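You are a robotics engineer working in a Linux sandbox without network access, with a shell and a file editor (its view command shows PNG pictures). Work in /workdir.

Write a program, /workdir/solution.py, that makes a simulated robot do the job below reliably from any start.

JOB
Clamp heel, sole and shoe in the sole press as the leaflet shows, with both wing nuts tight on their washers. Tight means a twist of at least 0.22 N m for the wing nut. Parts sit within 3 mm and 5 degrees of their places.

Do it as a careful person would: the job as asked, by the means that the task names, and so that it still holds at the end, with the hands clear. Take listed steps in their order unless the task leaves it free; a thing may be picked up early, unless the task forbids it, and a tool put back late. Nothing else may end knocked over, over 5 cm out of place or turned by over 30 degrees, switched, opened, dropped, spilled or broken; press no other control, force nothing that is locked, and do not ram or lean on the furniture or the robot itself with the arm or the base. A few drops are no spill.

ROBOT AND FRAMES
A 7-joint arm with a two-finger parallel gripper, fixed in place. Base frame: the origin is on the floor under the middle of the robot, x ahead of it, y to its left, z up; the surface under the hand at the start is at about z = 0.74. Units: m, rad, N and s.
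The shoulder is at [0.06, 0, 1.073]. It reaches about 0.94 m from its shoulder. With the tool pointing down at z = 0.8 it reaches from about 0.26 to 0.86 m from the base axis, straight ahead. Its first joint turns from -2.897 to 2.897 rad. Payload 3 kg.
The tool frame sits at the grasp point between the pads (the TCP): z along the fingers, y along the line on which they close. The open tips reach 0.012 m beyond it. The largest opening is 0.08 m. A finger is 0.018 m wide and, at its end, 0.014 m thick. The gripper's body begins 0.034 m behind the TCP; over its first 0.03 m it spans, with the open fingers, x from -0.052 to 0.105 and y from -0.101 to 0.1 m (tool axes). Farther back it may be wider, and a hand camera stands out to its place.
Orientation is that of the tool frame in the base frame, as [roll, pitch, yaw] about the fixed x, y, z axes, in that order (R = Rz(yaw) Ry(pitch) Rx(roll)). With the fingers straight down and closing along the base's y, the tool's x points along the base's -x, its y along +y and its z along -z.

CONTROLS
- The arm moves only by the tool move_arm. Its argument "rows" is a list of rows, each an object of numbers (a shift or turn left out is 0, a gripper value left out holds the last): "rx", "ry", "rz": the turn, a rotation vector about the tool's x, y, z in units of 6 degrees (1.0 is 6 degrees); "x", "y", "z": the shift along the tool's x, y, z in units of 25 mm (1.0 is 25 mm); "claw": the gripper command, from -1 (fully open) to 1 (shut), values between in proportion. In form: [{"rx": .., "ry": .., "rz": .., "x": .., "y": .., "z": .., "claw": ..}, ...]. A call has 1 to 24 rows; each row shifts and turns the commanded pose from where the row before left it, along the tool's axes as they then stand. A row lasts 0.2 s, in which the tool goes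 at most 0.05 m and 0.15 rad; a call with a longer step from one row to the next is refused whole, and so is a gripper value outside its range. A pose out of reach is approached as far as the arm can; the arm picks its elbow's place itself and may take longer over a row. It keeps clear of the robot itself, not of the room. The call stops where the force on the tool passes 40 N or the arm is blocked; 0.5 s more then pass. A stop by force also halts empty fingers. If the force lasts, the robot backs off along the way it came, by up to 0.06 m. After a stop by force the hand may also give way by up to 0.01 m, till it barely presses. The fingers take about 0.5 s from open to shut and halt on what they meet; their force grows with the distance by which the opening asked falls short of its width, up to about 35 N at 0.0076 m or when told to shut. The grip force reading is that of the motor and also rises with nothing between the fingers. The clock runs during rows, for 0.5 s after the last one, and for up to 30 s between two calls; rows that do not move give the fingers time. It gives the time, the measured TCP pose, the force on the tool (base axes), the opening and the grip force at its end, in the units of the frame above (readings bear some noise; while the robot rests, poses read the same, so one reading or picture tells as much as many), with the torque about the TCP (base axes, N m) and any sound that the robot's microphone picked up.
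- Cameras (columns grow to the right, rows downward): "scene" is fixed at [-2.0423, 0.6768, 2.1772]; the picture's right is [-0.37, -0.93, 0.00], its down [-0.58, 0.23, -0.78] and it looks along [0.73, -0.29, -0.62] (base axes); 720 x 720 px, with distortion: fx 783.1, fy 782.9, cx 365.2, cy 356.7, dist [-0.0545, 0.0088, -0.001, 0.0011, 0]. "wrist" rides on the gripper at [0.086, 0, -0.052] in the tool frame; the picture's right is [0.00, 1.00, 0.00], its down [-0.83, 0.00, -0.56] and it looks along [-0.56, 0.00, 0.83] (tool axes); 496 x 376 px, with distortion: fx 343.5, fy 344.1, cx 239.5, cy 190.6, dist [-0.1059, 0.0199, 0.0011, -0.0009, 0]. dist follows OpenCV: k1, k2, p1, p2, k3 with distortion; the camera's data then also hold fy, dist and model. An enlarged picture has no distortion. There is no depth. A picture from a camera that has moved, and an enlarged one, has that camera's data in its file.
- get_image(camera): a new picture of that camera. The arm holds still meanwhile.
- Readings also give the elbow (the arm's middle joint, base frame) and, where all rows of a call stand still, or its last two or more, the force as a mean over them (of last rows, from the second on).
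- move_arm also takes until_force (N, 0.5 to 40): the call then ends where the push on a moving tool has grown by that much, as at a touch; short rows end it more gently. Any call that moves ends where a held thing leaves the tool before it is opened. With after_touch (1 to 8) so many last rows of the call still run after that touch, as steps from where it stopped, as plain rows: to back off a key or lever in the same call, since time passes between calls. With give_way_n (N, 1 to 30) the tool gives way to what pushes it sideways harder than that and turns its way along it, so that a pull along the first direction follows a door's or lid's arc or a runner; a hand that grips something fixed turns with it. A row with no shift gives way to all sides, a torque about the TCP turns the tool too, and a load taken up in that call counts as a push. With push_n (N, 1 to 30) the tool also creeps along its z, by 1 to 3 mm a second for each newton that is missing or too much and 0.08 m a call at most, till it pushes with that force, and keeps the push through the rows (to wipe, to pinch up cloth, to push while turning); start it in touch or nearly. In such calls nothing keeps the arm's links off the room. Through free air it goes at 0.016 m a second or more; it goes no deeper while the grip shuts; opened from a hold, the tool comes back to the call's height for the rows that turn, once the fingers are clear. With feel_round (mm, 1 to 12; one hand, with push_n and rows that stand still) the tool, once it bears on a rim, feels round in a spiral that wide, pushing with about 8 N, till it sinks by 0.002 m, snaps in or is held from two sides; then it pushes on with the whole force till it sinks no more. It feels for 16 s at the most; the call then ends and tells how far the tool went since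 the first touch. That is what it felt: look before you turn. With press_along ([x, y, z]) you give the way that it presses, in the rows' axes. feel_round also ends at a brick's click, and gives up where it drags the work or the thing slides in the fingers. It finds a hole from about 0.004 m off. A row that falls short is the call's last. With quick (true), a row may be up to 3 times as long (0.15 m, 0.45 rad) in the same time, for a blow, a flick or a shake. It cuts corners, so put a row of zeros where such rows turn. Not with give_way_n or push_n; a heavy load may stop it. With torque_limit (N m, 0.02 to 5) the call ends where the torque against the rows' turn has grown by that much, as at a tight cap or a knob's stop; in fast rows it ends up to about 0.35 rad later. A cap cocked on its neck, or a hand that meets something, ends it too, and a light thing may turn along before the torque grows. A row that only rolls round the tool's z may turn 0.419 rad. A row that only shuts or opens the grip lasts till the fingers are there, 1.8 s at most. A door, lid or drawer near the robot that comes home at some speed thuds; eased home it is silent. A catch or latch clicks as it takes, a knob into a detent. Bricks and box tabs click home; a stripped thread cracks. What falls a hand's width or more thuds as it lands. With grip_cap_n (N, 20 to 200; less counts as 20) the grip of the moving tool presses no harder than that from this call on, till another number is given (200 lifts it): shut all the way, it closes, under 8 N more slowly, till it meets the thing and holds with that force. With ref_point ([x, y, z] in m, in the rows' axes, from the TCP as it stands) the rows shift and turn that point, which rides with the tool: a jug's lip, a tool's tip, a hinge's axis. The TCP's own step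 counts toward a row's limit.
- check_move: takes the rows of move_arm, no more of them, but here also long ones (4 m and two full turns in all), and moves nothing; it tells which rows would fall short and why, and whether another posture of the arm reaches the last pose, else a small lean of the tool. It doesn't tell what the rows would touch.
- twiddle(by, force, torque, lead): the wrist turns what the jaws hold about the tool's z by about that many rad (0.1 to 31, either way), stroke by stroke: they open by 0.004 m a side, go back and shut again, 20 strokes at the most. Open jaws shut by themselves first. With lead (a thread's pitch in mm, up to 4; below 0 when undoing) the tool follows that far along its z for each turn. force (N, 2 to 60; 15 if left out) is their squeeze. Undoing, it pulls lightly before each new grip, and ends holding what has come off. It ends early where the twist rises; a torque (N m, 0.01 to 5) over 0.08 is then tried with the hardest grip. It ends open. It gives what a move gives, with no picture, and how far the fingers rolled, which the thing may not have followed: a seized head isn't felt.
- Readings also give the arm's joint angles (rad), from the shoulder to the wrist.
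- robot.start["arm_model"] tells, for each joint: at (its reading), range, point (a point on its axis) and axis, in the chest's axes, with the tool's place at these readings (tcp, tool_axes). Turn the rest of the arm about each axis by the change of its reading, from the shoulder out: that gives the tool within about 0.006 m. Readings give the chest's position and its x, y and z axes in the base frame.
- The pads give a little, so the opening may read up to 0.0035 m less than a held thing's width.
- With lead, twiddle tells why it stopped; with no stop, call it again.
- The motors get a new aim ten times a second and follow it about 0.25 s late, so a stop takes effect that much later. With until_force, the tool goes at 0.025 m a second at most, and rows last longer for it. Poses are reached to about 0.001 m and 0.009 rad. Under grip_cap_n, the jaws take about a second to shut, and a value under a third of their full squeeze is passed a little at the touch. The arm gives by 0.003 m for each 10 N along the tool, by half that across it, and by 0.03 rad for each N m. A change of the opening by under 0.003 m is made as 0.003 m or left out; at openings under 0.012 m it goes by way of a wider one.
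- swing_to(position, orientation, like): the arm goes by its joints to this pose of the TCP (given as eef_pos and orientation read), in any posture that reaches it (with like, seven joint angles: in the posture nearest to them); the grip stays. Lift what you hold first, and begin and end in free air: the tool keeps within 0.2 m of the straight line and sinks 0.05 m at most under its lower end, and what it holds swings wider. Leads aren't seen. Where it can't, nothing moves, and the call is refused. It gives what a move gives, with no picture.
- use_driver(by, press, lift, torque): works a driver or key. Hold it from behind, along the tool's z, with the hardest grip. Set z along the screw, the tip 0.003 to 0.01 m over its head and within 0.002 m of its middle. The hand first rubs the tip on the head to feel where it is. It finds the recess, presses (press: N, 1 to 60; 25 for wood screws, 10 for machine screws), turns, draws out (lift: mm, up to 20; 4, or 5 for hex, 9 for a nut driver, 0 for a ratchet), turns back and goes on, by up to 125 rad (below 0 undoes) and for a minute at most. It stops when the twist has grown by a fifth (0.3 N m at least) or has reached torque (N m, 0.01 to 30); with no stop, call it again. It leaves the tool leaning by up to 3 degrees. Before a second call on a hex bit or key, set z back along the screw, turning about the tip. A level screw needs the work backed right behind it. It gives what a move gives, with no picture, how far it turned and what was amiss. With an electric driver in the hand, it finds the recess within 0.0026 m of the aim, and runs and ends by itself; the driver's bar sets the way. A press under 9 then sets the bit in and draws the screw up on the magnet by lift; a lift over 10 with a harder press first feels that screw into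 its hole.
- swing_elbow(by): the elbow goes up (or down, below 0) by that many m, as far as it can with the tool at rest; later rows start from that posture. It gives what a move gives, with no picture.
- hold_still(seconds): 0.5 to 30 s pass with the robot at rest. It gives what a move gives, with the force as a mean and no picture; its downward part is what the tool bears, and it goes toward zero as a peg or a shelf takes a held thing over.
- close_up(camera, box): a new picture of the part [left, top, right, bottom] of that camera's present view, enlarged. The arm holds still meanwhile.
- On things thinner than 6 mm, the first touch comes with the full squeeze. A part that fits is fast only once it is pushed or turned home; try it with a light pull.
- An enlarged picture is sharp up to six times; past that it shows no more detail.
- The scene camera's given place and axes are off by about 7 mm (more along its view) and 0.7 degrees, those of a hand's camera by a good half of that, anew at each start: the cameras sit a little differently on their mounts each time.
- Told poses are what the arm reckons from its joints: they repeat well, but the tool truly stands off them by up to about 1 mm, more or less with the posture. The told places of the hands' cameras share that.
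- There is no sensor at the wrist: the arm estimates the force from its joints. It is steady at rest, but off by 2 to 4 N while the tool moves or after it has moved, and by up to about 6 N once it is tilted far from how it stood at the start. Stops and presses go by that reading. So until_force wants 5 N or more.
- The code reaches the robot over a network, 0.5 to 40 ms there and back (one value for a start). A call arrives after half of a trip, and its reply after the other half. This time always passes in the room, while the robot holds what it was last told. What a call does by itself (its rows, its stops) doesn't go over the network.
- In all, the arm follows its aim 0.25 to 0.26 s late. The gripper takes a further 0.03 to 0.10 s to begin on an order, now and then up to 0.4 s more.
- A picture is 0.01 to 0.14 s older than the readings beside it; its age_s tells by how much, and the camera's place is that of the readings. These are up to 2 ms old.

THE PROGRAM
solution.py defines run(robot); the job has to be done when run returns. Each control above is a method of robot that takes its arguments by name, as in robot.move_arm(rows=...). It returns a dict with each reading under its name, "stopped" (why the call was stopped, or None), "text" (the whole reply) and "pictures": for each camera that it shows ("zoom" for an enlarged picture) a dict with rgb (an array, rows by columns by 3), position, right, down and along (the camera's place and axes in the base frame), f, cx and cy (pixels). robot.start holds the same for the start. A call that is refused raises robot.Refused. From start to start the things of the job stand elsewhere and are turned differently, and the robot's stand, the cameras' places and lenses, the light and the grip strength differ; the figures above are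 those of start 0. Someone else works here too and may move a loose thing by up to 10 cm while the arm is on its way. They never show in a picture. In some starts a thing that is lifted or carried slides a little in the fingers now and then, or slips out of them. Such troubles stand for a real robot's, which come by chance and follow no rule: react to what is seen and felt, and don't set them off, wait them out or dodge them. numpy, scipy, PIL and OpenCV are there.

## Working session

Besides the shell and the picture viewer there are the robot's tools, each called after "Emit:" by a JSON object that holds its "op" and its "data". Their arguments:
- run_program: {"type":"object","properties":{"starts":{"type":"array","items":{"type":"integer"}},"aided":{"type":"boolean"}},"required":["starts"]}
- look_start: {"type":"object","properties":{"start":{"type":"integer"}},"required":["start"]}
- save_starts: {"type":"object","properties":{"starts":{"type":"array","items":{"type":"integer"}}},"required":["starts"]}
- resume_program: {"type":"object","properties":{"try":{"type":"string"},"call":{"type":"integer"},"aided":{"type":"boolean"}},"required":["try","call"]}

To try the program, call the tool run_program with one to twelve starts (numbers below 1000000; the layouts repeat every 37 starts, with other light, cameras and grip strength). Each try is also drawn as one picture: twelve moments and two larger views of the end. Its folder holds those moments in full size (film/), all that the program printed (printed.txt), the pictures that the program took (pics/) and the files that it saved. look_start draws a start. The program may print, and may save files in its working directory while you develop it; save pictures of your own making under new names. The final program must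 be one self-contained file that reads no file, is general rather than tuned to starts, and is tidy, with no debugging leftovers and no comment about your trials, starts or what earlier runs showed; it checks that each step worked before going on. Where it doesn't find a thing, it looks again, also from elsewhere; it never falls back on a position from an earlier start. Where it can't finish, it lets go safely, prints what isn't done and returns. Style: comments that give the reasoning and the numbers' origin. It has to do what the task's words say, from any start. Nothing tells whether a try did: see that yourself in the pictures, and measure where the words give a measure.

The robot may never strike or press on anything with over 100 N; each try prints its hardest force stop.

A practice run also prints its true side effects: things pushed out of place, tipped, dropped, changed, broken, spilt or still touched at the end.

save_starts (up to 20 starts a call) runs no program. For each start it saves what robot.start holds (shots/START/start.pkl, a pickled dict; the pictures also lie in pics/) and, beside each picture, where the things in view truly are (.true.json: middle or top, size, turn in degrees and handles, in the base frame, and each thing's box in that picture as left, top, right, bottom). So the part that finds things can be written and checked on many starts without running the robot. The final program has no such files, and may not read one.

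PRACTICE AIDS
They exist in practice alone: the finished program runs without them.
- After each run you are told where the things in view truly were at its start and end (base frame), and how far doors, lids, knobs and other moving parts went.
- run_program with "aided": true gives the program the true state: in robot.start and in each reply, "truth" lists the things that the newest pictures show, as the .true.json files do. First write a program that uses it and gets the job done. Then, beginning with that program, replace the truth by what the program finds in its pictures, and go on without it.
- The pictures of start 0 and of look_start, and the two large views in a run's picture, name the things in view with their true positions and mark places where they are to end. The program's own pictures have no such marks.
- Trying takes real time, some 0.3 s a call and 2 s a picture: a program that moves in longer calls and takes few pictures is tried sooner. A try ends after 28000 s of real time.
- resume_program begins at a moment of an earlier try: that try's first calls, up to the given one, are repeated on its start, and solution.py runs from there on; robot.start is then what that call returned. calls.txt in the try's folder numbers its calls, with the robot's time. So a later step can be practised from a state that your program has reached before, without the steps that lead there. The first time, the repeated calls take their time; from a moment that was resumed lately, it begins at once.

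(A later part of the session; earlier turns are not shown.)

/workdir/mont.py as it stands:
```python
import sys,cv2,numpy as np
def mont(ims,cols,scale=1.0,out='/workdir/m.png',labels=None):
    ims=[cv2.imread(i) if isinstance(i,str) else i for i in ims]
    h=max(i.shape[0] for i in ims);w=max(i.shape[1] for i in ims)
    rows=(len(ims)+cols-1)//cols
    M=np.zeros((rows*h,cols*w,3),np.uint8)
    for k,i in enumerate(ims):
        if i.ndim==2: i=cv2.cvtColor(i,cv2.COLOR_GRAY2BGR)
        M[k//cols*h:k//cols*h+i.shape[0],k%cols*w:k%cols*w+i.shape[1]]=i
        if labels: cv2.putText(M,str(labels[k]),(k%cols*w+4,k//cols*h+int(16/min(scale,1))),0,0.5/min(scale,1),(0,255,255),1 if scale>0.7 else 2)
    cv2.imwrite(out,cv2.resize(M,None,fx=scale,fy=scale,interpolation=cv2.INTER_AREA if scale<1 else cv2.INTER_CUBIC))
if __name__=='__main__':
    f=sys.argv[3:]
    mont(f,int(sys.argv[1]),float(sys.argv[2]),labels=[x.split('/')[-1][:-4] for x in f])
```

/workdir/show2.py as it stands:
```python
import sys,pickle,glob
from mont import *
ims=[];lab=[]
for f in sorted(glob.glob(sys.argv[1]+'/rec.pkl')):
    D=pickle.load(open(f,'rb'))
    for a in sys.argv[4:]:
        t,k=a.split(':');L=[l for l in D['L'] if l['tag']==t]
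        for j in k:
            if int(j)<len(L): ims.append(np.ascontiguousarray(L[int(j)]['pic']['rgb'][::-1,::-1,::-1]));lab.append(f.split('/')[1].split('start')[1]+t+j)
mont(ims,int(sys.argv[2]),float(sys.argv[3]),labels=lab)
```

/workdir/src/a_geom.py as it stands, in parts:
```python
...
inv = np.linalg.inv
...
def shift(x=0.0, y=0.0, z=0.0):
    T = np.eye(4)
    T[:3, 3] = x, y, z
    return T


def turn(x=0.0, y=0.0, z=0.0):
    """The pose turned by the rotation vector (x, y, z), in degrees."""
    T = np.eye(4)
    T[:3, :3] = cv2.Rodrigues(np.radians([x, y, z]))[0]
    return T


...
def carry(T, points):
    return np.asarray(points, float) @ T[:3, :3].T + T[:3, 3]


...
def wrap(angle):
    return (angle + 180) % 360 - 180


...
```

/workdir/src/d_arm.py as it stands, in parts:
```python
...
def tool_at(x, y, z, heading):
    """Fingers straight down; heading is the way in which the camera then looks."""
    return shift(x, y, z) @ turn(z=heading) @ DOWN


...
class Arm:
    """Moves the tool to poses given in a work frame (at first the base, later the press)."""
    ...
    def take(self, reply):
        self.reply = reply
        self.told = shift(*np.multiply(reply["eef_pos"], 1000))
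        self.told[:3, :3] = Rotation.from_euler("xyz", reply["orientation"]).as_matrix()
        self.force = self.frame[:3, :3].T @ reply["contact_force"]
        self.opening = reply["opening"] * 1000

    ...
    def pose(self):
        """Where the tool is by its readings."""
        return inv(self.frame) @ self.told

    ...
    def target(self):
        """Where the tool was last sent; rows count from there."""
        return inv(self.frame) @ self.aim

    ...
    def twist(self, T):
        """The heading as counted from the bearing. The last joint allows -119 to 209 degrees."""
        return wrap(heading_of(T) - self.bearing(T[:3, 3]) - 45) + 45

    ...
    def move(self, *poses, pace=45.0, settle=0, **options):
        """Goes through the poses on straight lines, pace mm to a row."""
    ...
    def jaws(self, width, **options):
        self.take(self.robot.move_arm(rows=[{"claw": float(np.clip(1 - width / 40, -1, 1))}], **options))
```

View /workdir/start0/pics/000_scene.png

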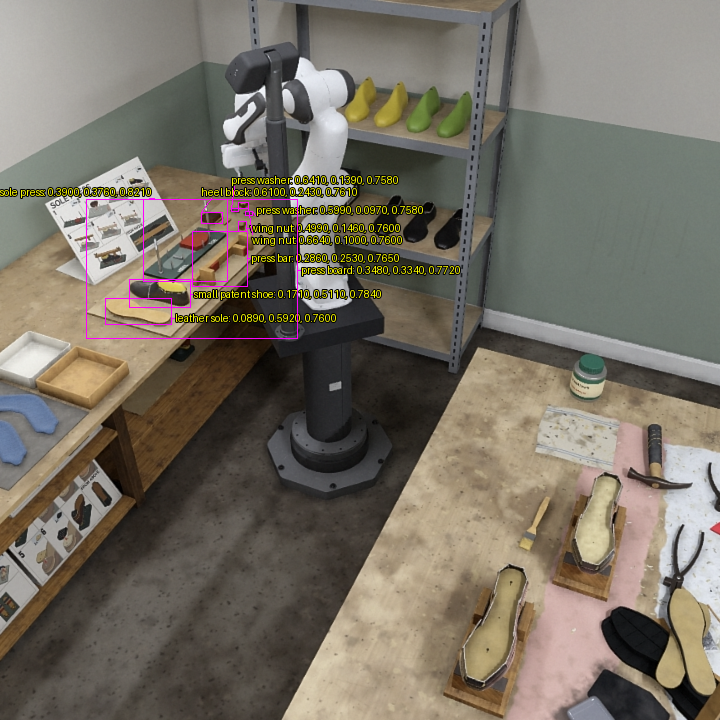

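```bash
cd /workdir && cat tab.txt; ls pics runs/002_start1/pics runs/006_start28/pics | head -80; python show2.py 'runs/009_start1[0]*' 3 1 top:012 shoe:012
```

```text
0 board [0.348, 0.334, 0.772] -45.0 [0.84, 0.32, 0.065] eef [0.4358, 0.1002, 0.9955] robot [-0.01  -0.482] cam [-1.93 -1.45] 2.1772 783.1
    0 heel block         [0.25  0.121] 0.761 -93.0 8 [0.064, 0.058, 0.016] [0.749, 0.774] 
    0 leather sole       [-0.366 -0.001] 0.76 90.0 0 [0.238, 0.081, 0.006] [0.757, 0.763] 
    0 small patent shoe  [-0.25  0.  ] 0.784 90.0 0 [0.228, 0.072, 0.07] [0.749, 0.819] 
    0 press bar          [ 0.013 -0.101] 0.765 0.0 90 [0.336, 0.032, 0.067] [0.749, 0.781] 
    0 press washer       [0.345 0.069] 0.758 0.0 0 [0.026, 0.026, 0.002] [0.757, 0.759] 
    0 press washer       [0.345 0.01 ] 0.758 0.0 0 [0.026, 0.026, 0.002] [0.757, 0.759] 
    0 wing nut           [ 0.24  -0.026] 0.76 -6.0 0 [0.042, 0.017, 0.023] [0.749, 0.772] 
    0 wing nut           [0.389 0.058] 0.76 118.0 0 [0.042, 0.017, 0.023] [0.749, 0.772] 
    0 sole press         [0.    0.059] 0.821 0.0 0 [0.34, 0.12, 0.145] [0.749, 0.893] 
1 board [0.482, -0.01, 0.772] -90.0 [0.84, 0.32, 0.065] eef [0.4868, 0.2501, 1.0328] robot [-0.01  -0.482] cam [-1.63 -1.3 ] 1.9848 635.8
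    1 heel block         [0.259 0.07 ] 0.765 90.0 0 [0.064, 0.058, 0.016] [0.757, 0.773] 
    1 leather sole       [-0.365  0.   ] 0.76 90.0 0 [0.238, 0.081, 0.006] [0.757, 0.763] 
    1 small patent shoe  [-0.25  0.  ] 0.784 90.0 0 [0.228, 0.072, 0.07] [0.749, 0.819] 
    1 press bar          [-0.024 -0.14 ] 0.785 -170.0 2 [0.336, 0.032, 0.067] [0.746, 0.824] 
    1 wing nut           [ 0.185 -0.171] 0.755 94.0 42 [0.042, 0.017, 0.023] [0.732, 0.778] 
    1 wing nut           [ 0.333 -0.048] 0.76 -15.0 0 [0.042, 0.017, 0.023] [0.749, 0.772] 
    1 sole press         [0.   0.06] 0.821 0.0 0 [0.34, 0.12, 0.145] [0.749, 0.893] 
2 board [0.419, 0.334, 0.772] -45.0 [0.84, 0.32, 0.065] eef [0.3673, 0.1284, 1.0799] robot [-0.06  -0.532] cam [-1.35 -0.85] 1.9244 431.7
    2 heel block         [0.259 0.069] 0.765 90.0 0 [0.064, 0.058, 0.016] [0.757, 0.773] 
    2 leather sole       [-0.366 -0.001] 0.76 90.0 0 [0.238, 0.081, 0.006] [0.757, 0.763] 
    2 small patent shoe  [-0.25  0.  ] 0.784 90.0 0 [0.228, 0.072, 0.07] [0.749, 0.819] 
    2 press bar          [ 0.   -0.11] 0.789 0.0 0 [0.336, 0.032, 0.067] [0.756, 0.823] 
    2 press washer       [0.345 0.069] 0.758 0.0 0 [0.026, 0.026, 0.002] [0.757, 0.759] 
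    2 press washer       [0.345 0.01 ] 0.758 0.0 0 [0.026, 0.026, 0.002] [0.757, 0.759] 
    2 wing nut           [ 0.252 -0.034] 0.76 -177.0 0 [0.042, 0.017, 0.023] [0.749, 0.772] 
    2 wing nut           [0.285 0.142] 0.76 46.0 0 [0.042, 0.017, 0.023] [0.749, 0.772] 
    2 sole press         [0.    0.059] 0.821 0.0 0 [0.34, 0.12, 0.145] [0.749, 0.893] 
3 board [0.383, 0.581, 0.772] -45.0 [0.84, 0.32, 0.065] eef [0.0507, 0.4666, 1.0201] robot [ 0.14  -0.682] cam [ 0.73 -0.46] 2.1322 479.2
    3 heel block         [0.259 0.071] 0.765 90.0 0 [0.064, 0.058, 0.016] [0.757, 0.773] 
    3 leather sole       [-0.366  0.   ] 0.76 90.0 0 [0.238, 0.081, 0.006] [0.757, 0.763] 
    3 small patent shoe  [-0.25  0.  ] 0.784 90.0 0 [0.228, 0.072, 0.07] [0.749, 0.819] 
    3 press bar          [-0.001 -0.11 ] 0.789 0.0 0 [0.336, 0.032, 0.067] [0.756, 0.823] 
    3 press washer       [0.345 0.071] 0.758 0.0 0 [0.026, 0.026, 0.002] [0.757, 0.759] 
    3 press washer       [0.344 0.011] 0.758 0.0 0 [0.026, 0.026, 0.002] [0.757, 0.759] 
    3 wing nut           [ 0.26  -0.174] 0.751 6.0 0 [0.042, 0.017, 0.023] [0.74, 0.763] 
    3 wing nut           [0.436 0.046] 0.748 103.0 90 [0.042, 0.017, 0.023] [0.734, 0.762] 
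4 no board [{'name': 'heel block', 'centre': [0.722, 0.206, 0.761], 'size': [0.064, 0.058, 0.016], 'yaw': -58.0, 'tilt': 8, 'foot_top_z': [0.748, 0.773], 'box': [157, 306, 173, 317]}, {'name': 'leather sole', 'centre': [0.195, 0.557, 0.76], 'size': [0.238, 0.081, 0.006], 'yaw': 45.0, 'tilt': 0, 'foot_top_z': [0.757, 0.763], 'box': [112, 393, 180, 410]}, {'name': 'small patent shoe', 'centre': [0.277, 0.476, 0.784], 'size': [0.228, 0.072, 0.07], 'yaw': 45.0, 'tilt': 0, 'foot_top_z': [0.749, 0.819], 'box': [126, 368, 187, 390]}, {'name': 'press bar', 'centre': [0.376, 0.19, 0.765], 'size': [0.336, 0.032, 0.067], 'yaw': 10.0, 'tilt': 90, 'foot_top_z': [0.749, 0.781], 'box': [183, 321, 242, 353]}, {'name': 'press washer', 'centre': [0.747, 0.104, 0.758], 'size': [0.026, 0.026, 0.002], 'yaw': -45.0, 'tilt': 0, 'foot_top_z': [0.757, 0.759]}, {'name': 'press washer', 'centre': [0.705, 0.062, 0.758], 'size': [0.026, 0.026, 0.002], 'yaw': -45.0, 'tilt': 0, 'foot_top_z': [0.757, 0.759]}, {'name': 'wing nut', 'centre': [0.802, 0.036, 0.753], 'size': [0.042, 0.017, 0.023], 'yaw': 84.0, 'tilt': 9, 'foot_top_z': [0.738, 0.767], 'box': [184, 292, 192, 296]}, {'name': 'wing nut', 'centre': [0.586, -0.043, 0.76], 'size': [0.042, 0.017, 0.023], 'yaw': 59.0, 'tilt': 0, 'foot_top_z': [0.749, 0.772], 'box': [222, 300, 231, 305]}]
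5 board [0.454, 0.44, 0.772] -45.0 [0.84, 0.32, 0.065] eef [0.379, 0.331, 1.1001] robot [-0.01  -0.632] cam [-1.47 -0.98] 1.7308 428.7
    5 heel block         [0.251 0.142] 0.757 38.0 0 [0.064, 0.058, 0.016] [0.749, 0.765] 
    5 leather sole       [-0.366 -0.001] 0.76 90.0 0 [0.238, 0.081, 0.006] [0.757, 0.763] 
    5 small patent shoe  [-0.25  0.  ] 0.784 90.0 0 [0.228, 0.072, 0.07] [0.749, 0.819] 
    5 press bar          [-0.019 -0.131] 0.765 -5.0 90 [0.336, 0.032, 0.067] [0.749, 0.781] 
    5 press washer       [0.344 0.07 ] 0.758 0.0 0 [0.026, 0.026, 0.002] [0.757, 0.759] 
    5 press washer       [0.345 0.01 ] 0.758 0.0 0 [0.026, 0.026, 0.002] [0.757, 0.759] 
    5 wing nut           [ 0.26  -0.018] 0.76 179.0 0 [0.042, 0.017, 0.023] [0.749, 0.772] 
    5 wing nut           [ 0.329 -0.153] 0.76 -160.0 0 [0.042, 0.017, 0.023] [0.749, 0.772] 
    5 sole press         [0.    0.059] 0.821 0.0 0 [0.34, 0.12, 0.145] [0.749, 0.893] 
6 board [0.419, 0.404, 0.772] -45.0 [0.84, 0.32, 0.065] eef [0.1456, 0.53, 1.0543] robot [-0.011 -0.582] cam [-1.22 -1.47] 1.7337 516.9
    6 heel block         [0.223 0.127] 0.761 -109.0 7 [0.064, 0.058, 0.016] [0.748, 0.774] 
    6 leather sole       [-0.366  0.   ] 0.76 90.0 0 [0.238, 0.081, 0.006] [0.757, 0.763] 
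    6 small patent shoe  [-0.25 -0.  ] 0.784 90.0 0 [0.228, 0.072, 0.07] [0.749, 0.819] 
    6 press bar          [-0.001 -0.11 ] 0.789 0.0 0 [0.336, 0.032, 0.067] [0.756, 0.823] 
    6 wing nut           [ 0.112 -0.159] 0.76 30.0 0 [0.042, 0.017, 0.023] [0.749, 0.772] 
    6 wing nut           [0.36  0.135] 0.76 90.0 0 [0.042, 0.017, 0.023] [0.749, 0.772] 
    6 sole press         [-0.001  0.06 ] 0.821 0.0 0 [0.34, 0.12, 0.145] [0.749, 0.893] 
7 board [0.489, 0.475, 0.772] -45.0 [0.84, 0.32, 0.065] eef [0.3663, 0.2376, 1.0971] robot [-0.01  -0.682] cam [-1.06 -0.97] 2.1297 523.8
    7 heel block         [0.247 0.073] 0.765 157.0 0 [0.064, 0.058, 0.016] [0.757, 0.773] 
    7 leather sole       [-0.366  0.001] 0.76 90.0 0 [0.238, 0.081, 0.006] [0.757, 0.763] 
    7 small patent shoe  [-0.25  0.  ] 0.784 90.0 0 [0.228, 0.072, 0.07] [0.749, 0.819] 
    7 press bar          [ 0.148 -0.092] 0.788 2.0 4 [0.336, 0.032, 0.067] [0.743, 0.834] 
    7 press washer       [0.345 0.071] 0.758 0.0 0 [0.026, 0.026, 0.002] [0.757, 0.759] 
    7 press washer       [0.344 0.011] 0.758 0.0 0 [0.026, 0.026, 0.002] [0.757, 0.759] 
    7 wing nut           [-0.012 -0.18 ] 0.748 11.0 90 [0.042, 0.017, 0.023] [0.734, 0.762] 
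    7 wing nut           [0.344 0.153] 0.76 171.0 0 [0.042, 0.017, 0.023] [0.749, 0.772] 
8 board [0.419, 0.404, 0.772] -45.0 [0.84, 0.32, 0.065] eef [0.4143, 0.1309, 1.0638] robot [-0.011 -0.582] cam [ 0.8  -0.34] 2.0323 523.8
    8 heel block         [0.262 0.133] 0.757 125.0 0 [0.064, 0.058, 0.016] [0.749, 0.765] 
    8 leather sole       [-0.366  0.   ] 0.76 90.0 0 [0.238, 0.081, 0.006] [0.757, 0.763] 
    8 small patent shoe  [-0.25 -0.  ] 0.784 90.0 0 [0.228, 0.072, 0.07] [0.749, 0.819] 
    8 press bar          [ 0.027 -0.093] 0.769 -159.0 12 [0.336, 0.032, 0.067] [0.701, 0.838] 
    8 press washer       [0.344 0.07 ] 0.758 0.0 0 [0.026, 0.026, 0.002] [0.757, 0.759] 
    8 press washer       [0.344 0.011] 0.758 0.0 0 [0.026, 0.026, 0.002] [0.757, 0.759] 
    8 wing nut           [ 0.25  -0.156] 0.76 -126.0 0 [0.042, 0.017, 0.023] [0.749, 0.772] 
    8 wing nut           [ 0.416 -0.101] 0.76 164.0 0 [0.042, 0.017, 0.023] [0.749, 0.772] 
    8 sole press         [-0.001  0.06 ] 0.821 0.0 0 [0.34, 0.12, 0.145] [0.749, 0.893] 
9 no board [{'name': 'heel block', 'centre': [0.73, 0.23, 0.757], 'size': [0.064, 0.058, 0.016], 'yaw': 173.0, 'tilt': 0, 'foot_top_z': [0.749, 0.765], 'box': [168, 287, 184, 301]}, {'name': 'leather sole', 'centre': [0.196, 0.557, 0.76], 'size': [0.238, 0.081, 0.006], 'yaw': 45.0, 'tilt': 0, 'foot_top_z': [0.757, 0.763], 'box': [150, 392, 215, 411]}, {'name': 'small patent shoe', 'centre': [0.277, 0.475, 0.784], 'size': [0.228, 0.072, 0.07], 'yaw': 45.0, 'tilt': 0, 'foot_top_z': [0.749, 0.819], 'box': [158, 365, 218, 386]}, {'name': 'press bar', 'centre': [0.376, 0.221, 0.789], 'size': [0.336, 0.032, 0.067], 'yaw': -45.0, 'tilt': 0, 'foot_top_z': [0.756, 0.823], 'box': [211, 291, 231, 352]}, {'name': 'press washer', 'centre': [0.747, 0.104, 0.758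], 'size': [0.026, 0.026, 0.002], 'yaw': -45.0, 'tilt': 0, 'foot_top_z': [0.757, 0.759]}, {'name': 'press washer', 'centre': [0.705, 0.062, 0.758], 'size': [0.026, 0.026, 0.002], 'yaw': -45.0, 'tilt': 0, 'foot_top_z': [0.757, 0.759]}, {'name': 'wing nut', 'centre': [0.538, -0.03, 0.754], 'size': [0.042, 0.017, 0.023], 'yaw': 35.0, 'tilt': 38, 'foot_top_z': [0.731, 0.777], 'box': [243, 279, 252, 286]}, {'name': 'wing nut', 'centre': [0.611, -0.035, 0.76], 'size': [0.042, 0.017, 0.023], 'yaw': 153.0, 'tilt': 0, 'foot_top_z': [0.749, 0.772]}]
10 no board [{'name': 'heel block', 'centre': [0.673, -0.237, 0.763], 'size': [0.064, 0.058, 0.016], 'yaw': -94.0, 'tilt': 11, 'foot_top_z': [0.749, 0.777], 'box': [578, 383, 601, 399]}, {'name': 'leather sole', 'centre': [0.582, 0.355, 0.76], 'size': [0.238, 0.081, 0.006], 'yaw': 0.0, 'tilt': 0, 'foot_top_z': [0.757, 0.763], 'box': [452, 286, 500, 310]}, {'name': 'small patent shoe', 'centre': [0.582, 0.24, 0.784], 'size': [0.228, 0.072, 0.07], 'yaw': 0.0, 'tilt': 0, 'foot_top_z': [0.749, 0.819], 'box': [468, 303, 515, 329]}, {'name': 'press bar', 'centre': [0.463, 0.016, 0.765], 'size': [0.336, 0.032, 0.067], 'yaw': 62.0, 'tilt': 90, 'foot_top_z': [0.749, 0.781], 'box': [490, 327, 519, 401]}, {'name': 'press washer', 'centre': [0.652, -0.355, 0.758], 'size': [0.026, 0.026, 0.002], 'yaw': -90.0, 'tilt': 0, 'foot_top_z': [0.757, 0.759], 'box': [603, 414, 610, 421]}, {'name': 'press washer', 'centre': [0.592, -0.355, 0.758], 'size': [0.026, 0.026, 0.002], 'yaw': -90.0, 'tilt': 0, 'foot_top_z': [0.757, 0.759], 'box': [590, 421, 598, 428]}, {'name': 'wing nut', 'centre': [0.409, -0.237, 0.753], 'size': [0.042, 0.017, 0.023], 'yaw': -37.0, 'tilt': 11, 'foot_top_z': [0.737, 0.768], 'box': [526, 418, 539, 424]}, {'name': 'wing nut', 'centre':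 [0.551, -0.422, 0.76], 'size': [0.042, 0.017, 0.023], 'yaw': 120.0, 'tilt': 0, 'foot_top_z': [0.749, 0.772], 'box': [594, 440, 607, 447]}]
11 board [0.313, 0.369, 0.772] -45.0 [0.84, 0.32, 0.065] eef [0.367, 0.2222, 1.0828] robot [ 0.04  -0.482] cam [-1.19 -0.75] 2.0895 433.9
    11 heel block         [0.26  0.106] 0.763 -63.0 10 [0.064, 0.058, 0.016] [0.747, 0.778] 
    11 leather sole       [-0.366  0.   ] 0.76 90.0 0 [0.238, 0.081, 0.006] [0.757, 0.763] 
    11 small patent shoe  [-0.25  0.  ] 0.784 90.0 0 [0.228, 0.072, 0.07] [0.749, 0.819] 
    11 press bar          [ 0.014 -0.088] 0.765 -176.0 90 [0.336, 0.032, 0.067] [0.749, 0.781] 
    11 press washer       [0.344 0.07 ] 0.758 0.0 0 [0.026, 0.026, 0.002] [0.757, 0.759] 
    11 press washer       [0.345 0.01 ] 0.758 0.0 0 [0.026, 0.026, 0.002] [0.757, 0.759] 
    11 wing nut           [ 0.436 -0.071] 0.753 -14.0 9 [0.042, 0.017, 0.023] [0.738, 0.767] 
    11 wing nut           [0.295 0.025] 0.76 -10.0 0 [0.042, 0.017, 0.023] [0.749, 0.772] 
    11 sole press         [-0.001  0.06 ] 0.821 0.0 0 [0.34, 0.12, 0.145] [0.749, 0.893] 
12 board [0.383, 0.369, 0.772] -45.0 [0.84, 0.32, 0.065] eef [0.2377, 0.4671, 1.0089] robot [-0.01  -0.532] cam [ 0.76 -0.51] 2.0363 466.5
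    12 heel block         [0.26 0.07] 0.765 90.0 0 [0.064, 0.058, 0.016] [0.757, 0.773] 
    12 leather sole       [-0.366  0.001] 0.76 90.0 0 [0.238, 0.081, 0.006] [0.757, 0.763] 
    12 small patent shoe  [-0.25  0.  ] 0.784 90.0 0 [0.228, 0.072, 0.07] [0.749, 0.819] 
    12 press bar          [ 0.006 -0.069] 0.769 0.0 12 [0.336, 0.032, 0.067] [0.701, 0.838] 
    12 press washer       [0.345 0.071] 0.758 0.0 0 [0.026, 0.026, 0.002] [0.757, 0.759] 
    12 press washer       [0.345 0.01 ] 0.758 0.0 0 [0.026, 0.026, 0.002] [0.757, 0.759] 
    12 wing nut           [ 0.249 -0.158] 0.76 -112.0 0 [0.042, 0.017, 0.023] [0.749, 0.772] 
    12 wing nut           [0.302 0.187] 0.747 176.0 118 [0.042, 0.017, 0.023] [0.734, 0.76] 
    12 sole press         [0.    0.061] 0.821 0.0 0 [0.34, 0.12, 0.145] [0.749, 0.893] 
13 board [0.418, 0.475, 0.772] -45.0 [0.84, 0.32, 0.065] eef [0.2115, 0.4371, 1.0493] robot [ 0.04  -0.631] cam [-1.25 -1.46] 1.6872 533.4
    13 heel block         [0.248 0.136] 0.757 -114.0 0 [0.064, 0.058, 0.016] [0.749, 0.765] 
    13 leather sole       [-0.366  0.001] 0.76 90.0 0 [0.238, 0.081, 0.006] [0.757, 0.763] 
    13 small patent shoe  [-0.25  0.  ] 0.784 90.0 0 [0.228, 0.072, 0.07] [0.749, 0.819] 
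    13 press bar          [-0.031 -0.075] 0.765 -17.0 90 [0.336, 0.032, 0.067] [0.749, 0.781] 
    13 press washer       [0.345 0.071] 0.758 0.0 0 [0.026, 0.026, 0.002] [0.757, 0.759] 
    13 press washer       [0.345 0.011] 0.758 0.0 0 [0.026, 0.026, 0.002] [0.757, 0.759] 
    13 wing nut           [ 0.223 -0.093] 0.76 118.0 0 [0.042, 0.017, 0.023] [0.749, 0.772] 
    13 wing nut           [0.377 0.189] 0.747 -1.0 118 [0.042, 0.017, 0.023] [0.734, 0.76] 
    13 sole press         [0.    0.061] 0.821 0.0 0 [0.34, 0.12, 0.145] [0.749, 0.893] 
14 board [0.56, 0.334, 0.772] -45.0 [0.84, 0.32, 0.065] eef [0.3906, 0.2885, 1.0274] robot [-0.16  -0.632] cam [-1.9  -1.57] 2.1425 875.1
    14 heel block         [0.26 0.07] 0.765 90.0 0 [0.064, 0.058, 0.016] [0.757, 0.773] 
    14 leather sole       [-0.365 -0.   ] 0.76 90.0 0 [0.238, 0.081, 0.006] [0.757, 0.763] 
    14 small patent shoe  [-0.25 -0.  ] 0.784 90.0 0 [0.228, 0.072, 0.07] [0.749, 0.819] 
    14 press bar          [-0.022 -0.098] 0.765 -38.0 90 [0.336, 0.032, 0.067] [0.749, 0.781] 
    14 press washer       [0.345 0.069] 0.758 0.0 0 [0.026, 0.026, 0.002] [0.757, 0.759] 
    14 press washer       [0.345 0.01 ] 0.758 0.0 0 [0.026, 0.026, 0.002] [0.757, 0.759] 
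    14 wing nut           [ 0.227 -0.128] 0.76 135.0 0 [0.042, 0.017, 0.023] [0.749, 0.772] 
    14 wing nut           [0.276 0.13 ] 0.76 -156.0 0 [0.042, 0.017, 0.023] [0.749, 0.772] 
    14 sole press         [-0.     0.059] 0.821 0.0 0 [0.34, 0.12, 0.145] [0.749, 0.893] 
15 board [0.418, 0.405, 0.772] -45.0 [0.84, 0.32, 0.065] eef [0.23, 0.3279, 1.0581] robot [-0.009 -0.582] cam [-1.97 -1.38] 2.1735 791.0
< truncated lines 119-191 >
...      [ 0.398 -0.074] 0.76 47.0 0 [0.042, 0.017, 0.023] [0.749, 0.772] 
    26 sole press         [0.    0.059] 0.821 0.0 0 [0.34, 0.12, 0.145] [0.749, 0.893] 
27 board [0.348, 0.334, 0.772] -45.0 [0.84, 0.32, 0.065] eef [0.3011, 0.4676, 1.0029] robot [-0.01  -0.482] cam [ 0.8  -0.89] 1.9979 432.0
    27 heel block         [0.26 0.07] 0.765 90.0 0 [0.064, 0.058, 0.016] [0.757, 0.773] 
    27 leather sole       [-0.366 -0.001] 0.76 90.0 0 [0.238, 0.081, 0.006] [0.757, 0.763] 
    27 small patent shoe  [-0.25  0.  ] 0.784 90.0 0 [0.228, 0.072, 0.07] [0.749, 0.819] 
    27 press bar          [ 0.018 -0.084] 0.765 174.0 90 [0.336, 0.032, 0.067] [0.749, 0.781] 
    27 press washer       [0.345 0.069] 0.758 0.0 0 [0.026, 0.026, 0.002] [0.757, 0.759] 
    27 press washer       [0.345 0.01 ] 0.758 0.0 0 [0.026, 0.026, 0.002] [0.757, 0.759] 
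    27 wing nut           [ 0.246 -0.136] 0.76 -133.0 0 [0.042, 0.017, 0.023] [0.749, 0.772] 
    27 wing nut           [0.325 0.133] 0.76 127.0 0 [0.042, 0.017, 0.023] [0.749, 0.772] 
    27 sole press         [0.    0.059] 0.821 0.0 0 [0.34, 0.12, 0.145] [0.749, 0.893] 
    27 sole press leaflet [-0.021  0.321] 0.873 -6.0 0 [0.42, 0.193, 0.265] [0.74, 1.005] 
28 board [0.525, 0.369, 0.772] -45.0 [0.84, 0.32, 0.065] eef [0.3499, 0.4372, 1.0718] robot [-0.11  -0.632] cam [-1.93 -1.61] 2.0764 848.7
    28 heel block         [0.259 0.069] 0.765 90.0 0 [0.064, 0.058, 0.016] [0.757, 0.773] 
    28 leather sole       [-0.366  0.   ] 0.76 90.0 0 [0.238, 0.081, 0.006] [0.757, 0.763] 
    28 small patent shoe  [-0.25  0.  ] 0.784 90.0 0 [0.228, 0.072, 0.07] [0.749, 0.819] 
    28 press bar          [-0.   -0.11] 0.789 0.0 0 [0.336, 0.032, 0.067] [0.756, 0.823] 
    28 press washer       [0.344 0.07 ] 0.758 0.0 0 [0.026, 0.026, 0.002] [0.757, 0.759] 
    28 press washer       [0.345 0.01 ] 0.758 0.0 0 [0.026, 0.026, 0.002] [0.757, 0.759] 
    28 wing nut           [ 0.252 -0.054] 0.76 -59.0 0 [0.042, 0.017, 0.023] [0.749, 0.772] 
    28 wing nut           [ 0.378 -0.091] 0.76 -118.0 0 [0.042, 0.017, 0.023] [0.749, 0.772] 
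    28 sole press         [-0.001  0.06 ] 0.821 0.0 0 [0.34, 0.12, 0.145] [0.749, 0.893] 
29 no board [{'name': 'heel block', 'centre': [0.722, 0.271, 0.765], 'size': [0.064, 0.058, 0.016], 'yaw': 45.0, 'tilt': 0, 'foot_top_z': [0.757, 0.773], 'box': [549, 456, 575, 477]}, {'name': 'leather sole', 'centre': [0.231, 0.663, 0.76], 'size': [0.238, 0.081, 0.006], 'yaw': 45.0, 'tilt': 0, 'foot_top_z': [0.757, 0.763], 'box': [463, 292, 529, 311]}, {'name': 'small patent shoe', 'centre': [0.305, 0.597, 0.784], 'size': [0.228, 0.072, 0.07], 'yaw': -131.0, 'tilt': 0, 'foot_top_z': [0.749, 0.819], 'box': [470, 310, 538, 335]}, {'name': 'press bar', 'centre': [0.397, 0.336, 0.765], 'size': [0.336, 0.032, 0.067], 'yaw': -19.0, 'tilt': 90, 'foot_top_z': [0.749, 0.781], 'box': [443, 349, 513, 436]}, {'name': 'press washer', 'centre': [0.783, 0.21, 0.758], 'size': [0.026, 0.026, 0.002], 'yaw': -45.0, 'tilt': 0, 'foot_top_z': [0.757, 0.759], 'box': [563, 491, 573, 501]}, {'name': 'press washer', 'centre': [0.74, 0.168, 0.758], 'size': [0.026, 0.026, 0.002], 'yaw': -45.0, 'tilt': 0, 'foot_top_z': [0.757, 0.759], 'box': [543, 493, 552, 502]}, {'name': 'wing nut', 'centre': [0.645, 0.186, 0.76], 'size': [0.042, 0.017, 0.023], 'yaw': -15.0, 'tilt': 0, 'foot_top_z': [0.749, 0.772], 'box': [517, 465, 529, 477]}, {'name': 'wing nut', 'centre': [0.851, 0.261, 0.76], 'size': [0.042, 0.017, 0.023], 'yaw': 27.0, 'tilt': 0, 'foot_top_z': [0.749, 0.772], 'box': [592, 494, 607, 502]}]
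30 no board [{'name': 'heel block', 'centre': [0.632, 0.265, 0.763], 'size': [0.064, 0.058, 0.016], 'yaw': -70.0, 'tilt': 12, 'foot_top_z': [0.747, 0.779], 'box': [182, 238, 198, 249]}, {'name': 'leather sole', 'centre': [0.125, 0.628, 0.76], 'size': [0.238, 0.081, 0.006], 'yaw': 45.0, 'tilt': 0, 'foot_top_z': [0.757, 0.763], 'box': [98, 313, 159, 332]}, {'name': 'small patent shoe', 'centre': [0.206, 0.546, 0.784], 'size': [0.228, 0.072, 0.07], 'yaw': 45.0, 'tilt': 0, 'foot_top_z': [0.749, 0.819], 'box': [120, 292, 176, 315]}, {'name': 'press bar', 'centre': [0.402, 0.227, 0.765], 'size': [0.336, 0.032, 0.067], 'yaw': 124.0, 'tilt': 90, 'foot_top_z': [0.749, 0.781], 'box': [179, 241, 233, 281]}, {'name': 'press washer', 'centre': [0.677, 0.175, 0.758], 'size': [0.026, 0.026, 0.002], 'yaw': -45.0, 'tilt': 0, 'foot_top_z': [0.757, 0.759]}, {'name': 'press washer', 'centre': [0.634, 0.132, 0.758], 'size': [0.026, 0.026, 0.002], 'yaw': -45.0, 'tilt': 0, 'foot_top_z': [0.757, 0.759]}, {'name': 'wing nut', 'centre': [0.625, -0.028, 0.747], 'size': [0.042, 0.017, 0.023], 'yaw': 41.0, 'tilt': 118, 'foot_top_z': [0.734, 0.76]}, {'name': 'wing nut', 'centre': [0.712, 0.198, 0.76], 'size': [0.042, 0.017, 0.023], 'yaw': 151.0, 'tilt': 0, 'foot_top_z': [0.749, 0.772]}]
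31 board [0.383, 0.44, 0.772] -45.0 [0.84, 0.32, 0.065] eef [0.1737, 0.4778, 1.0168] robot [ 0.04  -0.582] cam [-1.76 -1.8 ] 2.1272 878.8
    31 heel block         [0.26 0.07] 0.765 90.0 0 [0.064, 0.058, 0.016] [0.757, 0.773] 
    31 leather sole       [-0.365  0.   ] 0.76 90.0 0 [0.238, 0.081, 0.006] [0.757, 0.763] 
    31 small patent shoe  [-0.25 -0.  ] 0.784 90.0 0 [0.228, 0.072, 0.07] [0.749, 0.819] 
    31 press bar          [-0.   -0.11] 0.789 0.0 0 [0.336, 0.032, 0.067] [0.756, 0.823] 
    31 press washer       [0.345 0.071] 0.758 0.0 0 [0.026, 0.026, 0.002] [0.757, 0.759] 
    31 press washer       [0.345 0.01 ] 0.758 0.0 0 [0.026, 0.026, 0.002] [0.757, 0.759] 
    31 wing nut           [ 0.431 -0.025] 0.753 -139.0 16 [0.042, 0.017, 0.023] [0.736, 0.771] 
    31 wing nut           [ 0.317 -0.095] 0.76 14.0 0 [0.042, 0.017, 0.023] [0.749, 0.772] 
    31 sole press         [0.    0.059] 0.821 0.0 0 [0.34, 0.12, 0.145] [0.749, 0.893] 
32 board [0.525, 0.44, 0.772] -45.0 [0.84, 0.32, 0.065] eef [0.4732, 0.1563, 1.0371] robot [-0.06  -0.682] cam [-1.54 -1.53] 1.9027 714.4
    32 heel block         [0.259 0.069] 0.765 90.0 0 [0.064, 0.058, 0.016] [0.757, 0.773] 
    32 leather sole       [-0.366 -0.001] 0.76 90.0 0 [0.238, 0.081, 0.006] [0.757, 0.763] 
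    32 small patent shoe  [-0.25 -0.  ] 0.784 90.0 0 [0.228, 0.072, 0.07] [0.749, 0.819] 
    32 press bar          [-0.033 -0.057] 0.769 0.0 12 [0.336, 0.032, 0.067] [0.701, 0.838] 
    32 press washer       [0.345 0.069] 0.758 0.0 0 [0.026, 0.026, 0.002] [0.757, 0.759] 
    32 press washer       [0.345 0.01 ] 0.758 0.0 0 [0.026, 0.026, 0.002] [0.757, 0.759] 
    32 wing nut           [ 0.243 -0.045] 0.76 95.0 0 [0.042, 0.017, 0.023] [0.749, 0.772] 
    32 wing nut           [ 0.401 -0.059] 0.76 115.0 0 [0.042, 0.017, 0.023] [0.749, 0.772] 
    32 sole press         [-0.     0.059] 0.821 0.0 0 [0.34, 0.12, 0.145] [0.749, 0.893] 
33 board [0.418, 0.334, 0.772] -45.0 [0.84, 0.32, 0.065] eef [0.2198, 0.3526, 1.0794] robot [-0.059 -0.532] cam [-1.4  -1.18] 1.7368 496.0
    33 heel block         [0.267 0.146] 0.757 163.0 0 [0.064, 0.058, 0.016] [0.749, 0.765] 
    33 leather sole       [-0.365  0.   ] 0.76 90.0 0 [0.238, 0.081, 0.006] [0.757, 0.763] 
    33 small patent shoe  [-0.25  0.  ] 0.784 90.0 0 [0.228, 0.072, 0.07] [0.749, 0.819] 
    33 press bar          [-0.003 -0.099] 0.765 0.0 90 [0.336, 0.032, 0.067] [0.749, 0.781] 
    33 press washer       [0.345 0.071] 0.758 0.0 0 [0.026, 0.026, 0.002] [0.757, 0.759] 
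    33 wing nut           [ 0.224 -0.047] 0.76 145.0 0 [0.042, 0.017, 0.023] [0.749, 0.772] 
    33 wing nut           [ 0.392 -0.019] 0.76 -96.0 0 [0.042, 0.017, 0.023] [0.749, 0.772] 
    33 sole press         [0.001 0.06 ] 0.821 0.0 0 [0.34, 0.12, 0.145] [0.749, 0.893] 
34 board [0.489, 0.404, 0.772] -45.0 [0.84, 0.32, 0.065] eef [0.3173, 0.4144, 1.0375] robot [-0.06  -0.631] cam [ 0.75 -1.1 ] 1.9823 423.9
    34 heel block         [0.232 0.14 ] 0.757 -136.0 0 [0.064, 0.058, 0.016] [0.749, 0.765] 
    34 leather sole       [-0.366  0.001] 0.76 90.0 0 [0.238, 0.081, 0.006] [0.757, 0.763] 
    34 small patent shoe  [-0.25 -0.  ] 0.784 90.0 0 [0.228, 0.072, 0.07] [0.749, 0.819] 
    34 press bar          [-0.    -0.109] 0.789 0.0 0 [0.336, 0.032, 0.067] [0.756, 0.823] 
    34 press washer       [0.345 0.071] 0.758 0.0 0 [0.026, 0.026, 0.002] [0.757, 0.759] 
    34 press washer       [0.344 0.011] 0.758 0.0 0 [0.026, 0.026, 0.002] [0.757, 0.759] 
    34 wing nut           [ 0.239 -0.158] 0.76 90.0 0 [0.042, 0.017, 0.023] [0.749, 0.772] 
    34 wing nut           [0.275 0.036] 0.76 11.0 0 [0.042, 0.017, 0.023] [0.749, 0.772] 
    34 sole press         [0.    0.061] 0.821 0.0 0 [0.34, 0.12, 0.145] [0.749, 0.893] 
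35 board [0.489, 0.404, 0.772] -45.0 [0.84, 0.32, 0.065] eef [0.3669, 0.4228, 1.0315] robot [-0.06  -0.631] cam [ 0.78 -1.46] 2.2759 509.4
    35 heel block         [0.228 0.077] 0.763 -53.0 12 [0.064, 0.058, 0.016] [0.747, 0.78] 
    35 leather sole       [-0.366  0.001] 0.76 90.0 0 [0.238, 0.081, 0.006] [0.757, 0.763] 
    35 small patent shoe  [-0.241 -0.066] 0.784 -84.0 0 [0.228, 0.072, 0.07] [0.749, 0.819] 
    35 press bar          [-0.    -0.109] 0.789 0.0 0 [0.336, 0.032, 0.067] [0.756, 0.823] 
    35 press washer       [0.345 0.071] 0.758 0.0 0 [0.026, 0.026, 0.002] [0.757, 0.759] 
    35 press washer       [0.344 0.011] 0.758 0.0 0 [0.026, 0.026, 0.002] [0.757, 0.759] 
    35 wing nut           [ 0.229 -0.147] 0.76 -91.0 0 [0.042, 0.017, 0.023] [0.749, 0.772] 
    35 wing nut           [ 0.371 -0.066] 0.76 102.0 0 [0.042, 0.017, 0.023] [0.749, 0.772] 
    35 sole press         [0.    0.061] 0.821 0.0 0 [0.34, 0.12, 0.145] [0.749, 0.893] 
36 board [0.383, 0.369, 0.772] -45.0 [0.84, 0.32, 0.065] eef [0.4106, 0.2903, 1.0042] robot [-0.01  -0.532] cam [-1.24 -1.1 ] 1.9556 510.4
    36 heel block         [0.245 0.148] 0.757 -74.0 0 [0.064, 0.058, 0.016] [0.749, 0.765] 
    36 leather sole       [-0.366  0.001] 0.76 90.0 0 [0.238, 0.081, 0.006] [0.757, 0.763] 
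    36 small patent shoe  [-0.25  0.  ] 0.784 90.0 0 [0.228, 0.072, 0.07] [0.749, 0.819] 
    36 press bar          [-0.   -0.11] 0.789 0.0 0 [0.336, 0.032, 0.067] [0.756, 0.823] 
    36 press washer       [0.345 0.071] 0.758 0.0 0 [0.026, 0.026, 0.002] [0.757, 0.759] 
    36 press washer       [0.345 0.01 ] 0.758 0.0 0 [0.026, 0.026, 0.002] [0.757, 0.759] 
    36 wing nut           [ 0.245 -0.151] 0.76 -172.0 0 [0.042, 0.017, 0.023] [0.749, 0.772] 
    36 wing nut           [ 0.269 -0.092] 0.76 73.0 0 [0.042, 0.017, 0.023] [0.749, 0.772] 
    36 sole press         [0.    0.061] 0.821 0.0 0 [0.34, 0.12, 0.145] [0.749, 0.893] 
    36 sole press leaflet [-0.035  0.308] 0.873 3.0 0 [0.42, 0.193, 0.265] [0.74, 1.005] 
37 board [0.348, 0.334, 0.772] -45.0 [0.84, 0.32, 0.065] eef [0.3482, 0.4382, 1.0628] robot [-0.01  -0.482] cam [-1.63 -1.15] 2.0431 595.8
    37 heel block         [0.25  0.121] 0.761 -93.0 8 [0.064, 0.058, 0.016] [0.749, 0.774] 
    37 leather sole       [-0.366 -0.001] 0.76 90.0 0 [0.238, 0.081, 0.006] [0.757, 0.763] 
    37 small patent shoe  [-0.25  0.  ] 0.784 90.0 0 [0.228, 0.072, 0.07] [0.749, 0.819] 
    37 press bar          [ 0.013 -0.101] 0.765 0.0 90 [0.336, 0.032, 0.067] [0.749, 0.781] 
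    37 press washer       [0.345 0.069] 0.758 0.0 0 [0.026, 0.026, 0.002] [0.757, 0.759] 
    37 press washer       [0.345 0.01 ] 0.758 0.0 0 [0.026, 0.026, 0.002] [0.757, 0.759] 
    37 wing nut           [ 0.24  -0.026] 0.76 -6.0 0 [0.042, 0.017, 0.023] [0.749, 0.772] 
    37 wing nut           [0.389 0.058] 0.76 118.0 0 [0.042, 0.017, 0.023] [0.749, 0.772] 
    37 sole press         [0.    0.059] 0.821 0.0 0 [0.34, 0.12, 0.145] [0.749, 0.893] 
    37 sole press leaflet [-0.057  0.309] 0.873 -8.0 0 [0.42, 0.193, 0.265] [0.74, 1.005] 
38 board [0.482, -0.01, 0.772] -90.0 [0.84, 0.32, 0.065] eef [0.3755, 0.0468, 1.0758] robot [-0.01  -0.482] cam [ 0.81 -1.03] 1.9539 425.5
    38 heel block         [0.259 0.07 ] 0.765 90.0 0 [0.064, 0.058, 0.016] [0.757, 0.773] 
    38 leather sole       [-0.365  0.   ] 0.76 90.0 0 [0.238, 0.081, 0.006] [0.757, 0.763] 
    38 small patent shoe  [-0.25  0.  ] 0.784 90.0 0 [0.228, 0.072, 0.07] [0.749, 0.819] 
    38 press bar          [-0.024 -0.14 ] 0.785 -170.0 2 [0.336, 0.032, 0.067] [0.746, 0.824] 
    38 press washer       [0.345 0.07 ] 0.758 0.0 0 [0.026, 0.026, 0.002] [0.757, 0.759] 
    38 press washer       [0.345 0.01 ] 0.758 0.0 0 [0.026, 0.026, 0.002] [0.757, 0.759] 
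    38 wing nut           [ 0.185 -0.171] 0.755 94.0 42 [0.042, 0.017, 0.023] [0.732, 0.778] 
    38 wing nut           [ 0.333 -0.048] 0.76 -15.0 0 [0.042, 0.017, 0.023] [0.749, 0.772] 
    38 sole press         [0.   0.06] 0.821 0.0 0 [0.34, 0.12, 0.145] [0.749, 0.893] 
39 no board [{'name': 'heel block', 'centre': [0.651, 0.2, 0.765], 'size': [0.064, 0.058, 0.016], 'yaw': 45.0, 'tilt': 0, 'foot_top_z': [0.757, 0.773], 'box': [171, 313, 186, 326]}, {'name': 'leather sole', 'centre': [0.16, 0.592, 0.76], 'size': [0.238, 0.081, 0.006], 'yaw': 45.0, 'tilt': 0, 'foot_top_z': [0.757, 0.763], 'box': [157, 428, 225, 455]}, {'name': 'small patent shoe', 'centre': [0.242, 0.511, 0.784], 'size': [0.228, 0.072, 0.07], 'yaw': 45.0, 'tilt': 0, 'foot_top_z': [0.749, 0.819], 'box': [161, 399, 223, 427]}, {'name': 'press bar', 'centre': [0.341, 0.256, 0.789], 'size': [0.336, 0.032, 0.067], 'yaw': -45.0, 'tilt': 0, 'foot_top_z': [0.756, 0.823], 'box': [211, 317, 223, 385]}, {'name': 'press washer', 'centre': [0.712, 0.139, 0.758], 'size': [0.026, 0.026, 0.002], 'yaw': -45.0, 'tilt': 0, 'foot_top_z': [0.757, 0.759]}, {'name': 'press washer', 'centre': [0.67, 0.097, 0.758], 'size': [0.026, 0.026, 0.002], 'yaw': -45.0, 'tilt': 0, 'foot_top_z': [0.757, 0.759]}, {'name': 'wing nut', 'centre': [0.573, 0.132, 0.76], 'size': [0.042, 0.017, 0.023], 'yaw': 138.0, 'tilt': 0, 'foot_top_z': [0.749, 0.772]}, {'name': 'wing nut', 'centre': [0.721, 0.233, 0.76], 'size': [0.042, 0.017, 0.023], 'yaw': 1.0, 'tilt': 0, 'foot_top_z': [0.749, 0.772]}]
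pics:

runs/002_start1/pics:
000_scene.json
000_scene.png
000_wrist.json
000_wrist.png

runs/006_start28/pics:
000_scene.json
000_scene.png
000_wrist.json
000_wrist.png
003_zoom.json
003_zoom.png
006_zoom.json
006_zoom.png
010_zoom.json
010_zoom.png
013_zoom.json
013_zoom.png
016_zoom.json
016_zoom.png
017_zoom.json
017_zoom.png
018_zoom.json
018_zoom.png
019_zoom.json
019_zoom.png
020_zoom.json
020_zoom.png
022_zoom.json
022_zoom.png
023_zoom.json
023_zoom.png
024_zoom.json
024_zoom.png
025_zoom.json
025_zoom.png
026_zoom.json
026_zoom.png
029_zoom.json
029_zoom.png
030_zoom.json
030_zoom.png
031_zoom.json
031_zoom.png
032_zoom.json
032_zoom.png
033_zoom.json
033_zoom.png
035_zoom.json
035_zoom.png
036_zoom.json
036_zoom.png
037_zoom.json
037_zoom.png
038_zoom.json
038_zoom.png
039_zoom.json
039_zoom.png
042_zoom.json
042_zoom.png
043_zoom.json
043_zoom.png
044_zoom.json
044_zoom.png
045_zoom.json
045_zoom.png
046_zoom.json
046_zoom.png
048_zoom.json
048_zoom.png
049_zoom.json
049_zoom.png
050_zoom.json
050_zoom.png
051_zoom.json
051_zoom.png
052_zoom.json
```

View /workdir/m.png

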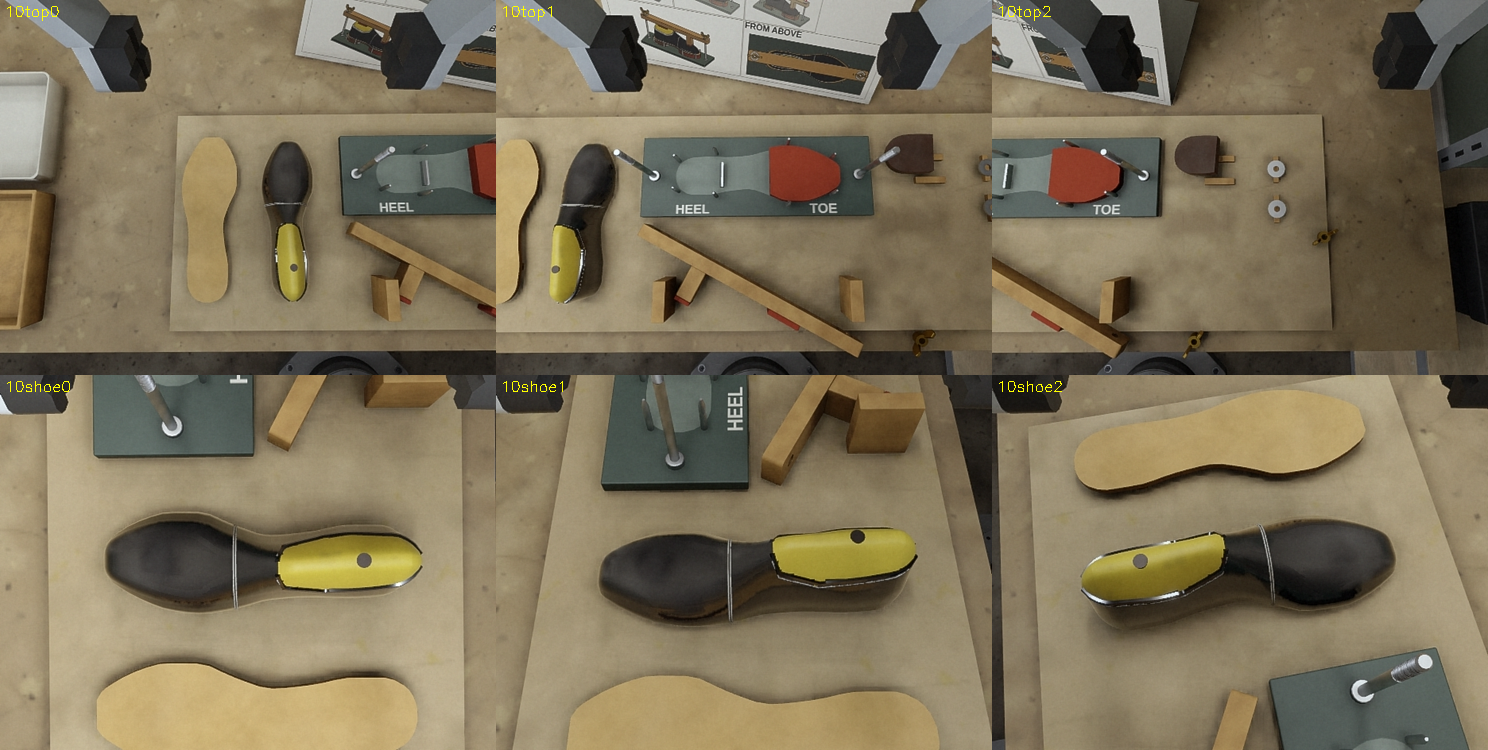

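```bash
cd /workdir && cp solution.py survey_prog.py && rm tab.txt && cat > solution.py <<'EOF'
import sys; sys.path.insert(0,"/workdir/src")
from d_arm import *
import pickle
np.set_printoptions(precision=1,suppress=True)
def run(robot):
    A=Arm(robot); L=[]
    so=[x for x in robot.start['truth'] if x['name']=='leather sole'][0]
    a=so['yaw']-90; W=shift(*np.multiply(so['centre'][:2],1000),749)@turn(z=a)@shift(365.5,60)
    r=inv(W)[:3,3]; r2=np.round((r[:2]-[-10,-542])/50)*50+[-10,-542]; W=W@shift(*(r[:2]-r2)); A.frame=W
    def pos(n,tr=None): return [(carry(inv(W),np.multiply(t['centre'],1000)),wrap(t['yaw']-a),t['tilt']) for t in (tr or robot.start['truth']) if t['name'].endswith(n)]
    def shot(tag,n=None,b=[0,0,496,376]):
        d=robot.close_up(camera='wrist',box=b)
        L.append(dict(tag=tag,pic=d['pictures']['zoom'],told=A.told,aim=A.aim,truth=d['truth'],q=A.reply['joint angles'],box=b,opening=A.opening))
        if n: print(tag,[(p.round(1).tolist(),y,t) for p,y,t in pos(n,d['truth'])])
    def say(s): print(s,A.pose[:3,3],'F',A.force,'open',round(A.opening,1),A.reply['stopped'])
    def up(z): T=A.target.copy();T[2,3]=z;A.move(T)
    def pick(x,y,z,h,w,cap=200):
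        A.jaws(w);A.move(tool_at(x,y,240,h),tool_at(x,y,z+30,h));A.move(tool_at(x,y,z,h),pace=10,settle=1);A.jaws(0,grip_cap_n=cap);say('grip');A.move(tool_at(x,y,z+20,h),pace=10);up(240)
    def place(x,y,z,h,w,n,over=25):
        A.move(tool_at(x,y,240,h),tool_at(x,y,z+over,h),settle=2);shot('held',n)
        A.move(tool_at(x,y,z-4,h),pace=3,until_force=6);say('down')
        if A.pose[2,3]>z+4:
            A.take(robot.move_arm(rows=[{}]*4,push_n=8,feel_round=5));print(A.reply['text'][:400]);A.aim=A.told.copy();say('felt')
        shot('down',n)
        if w: A.jaws(w);A.move(tool_at(x,y,z+40,h),pace=15);up(240);shot('after',n)
    try:
        up(260)
        p,y,t=pos('heel block')[0];pick(p[0],p[1]+5,8+15,y+180,75);place(-82,0.6,12+15,180,68,'block',40)
        p,y,t=pos('leather sole')[0];pick(p[0]-4.5,p[1]-15,8+8,y,70,20);place(-15,4.5,28+8,0,62,'sole')
        p,y,t=pos('shoe')[0];pick(p[0]-3,p[1]-25,42,y,75);place(-25,3,34+42,0,70,'shoe')
        p,y,t=pos('bar')[0];pick(p[0],p[1],56+12,y,55);place(0,0,112+12,0,45,'bar',38)
        for k,x in enumerate((150,-150)):
            p,y,t=pos('washer')[k];pick(p[0],p[1],9+8,0,42);place(x,0,131+8+3,0,34,'washer',18)
        for k,x in enumerate((150,-150)):
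            p,y,t=pos('nut')[k];h=y
            if not -60<A.twist(tool_at(*p,h))<150: h+=180
            pick(p[0],p[1],15,h,40);place(x,0,143+15,90,0,'nut',8)
            for i in range(4):
                A.take(robot.twiddle(by=25,lead=1.25,torque=0.3));print(A.reply['text']);A.aim=A.told.copy();say('tw');shot('tw','nut')
            A.jaws(50);up(240)
    finally: pickle.dump(dict(L=L,start=dict(robot.start),W=W),open('rec.pkl','wb'))
EOF
```

```text
(no output)
```

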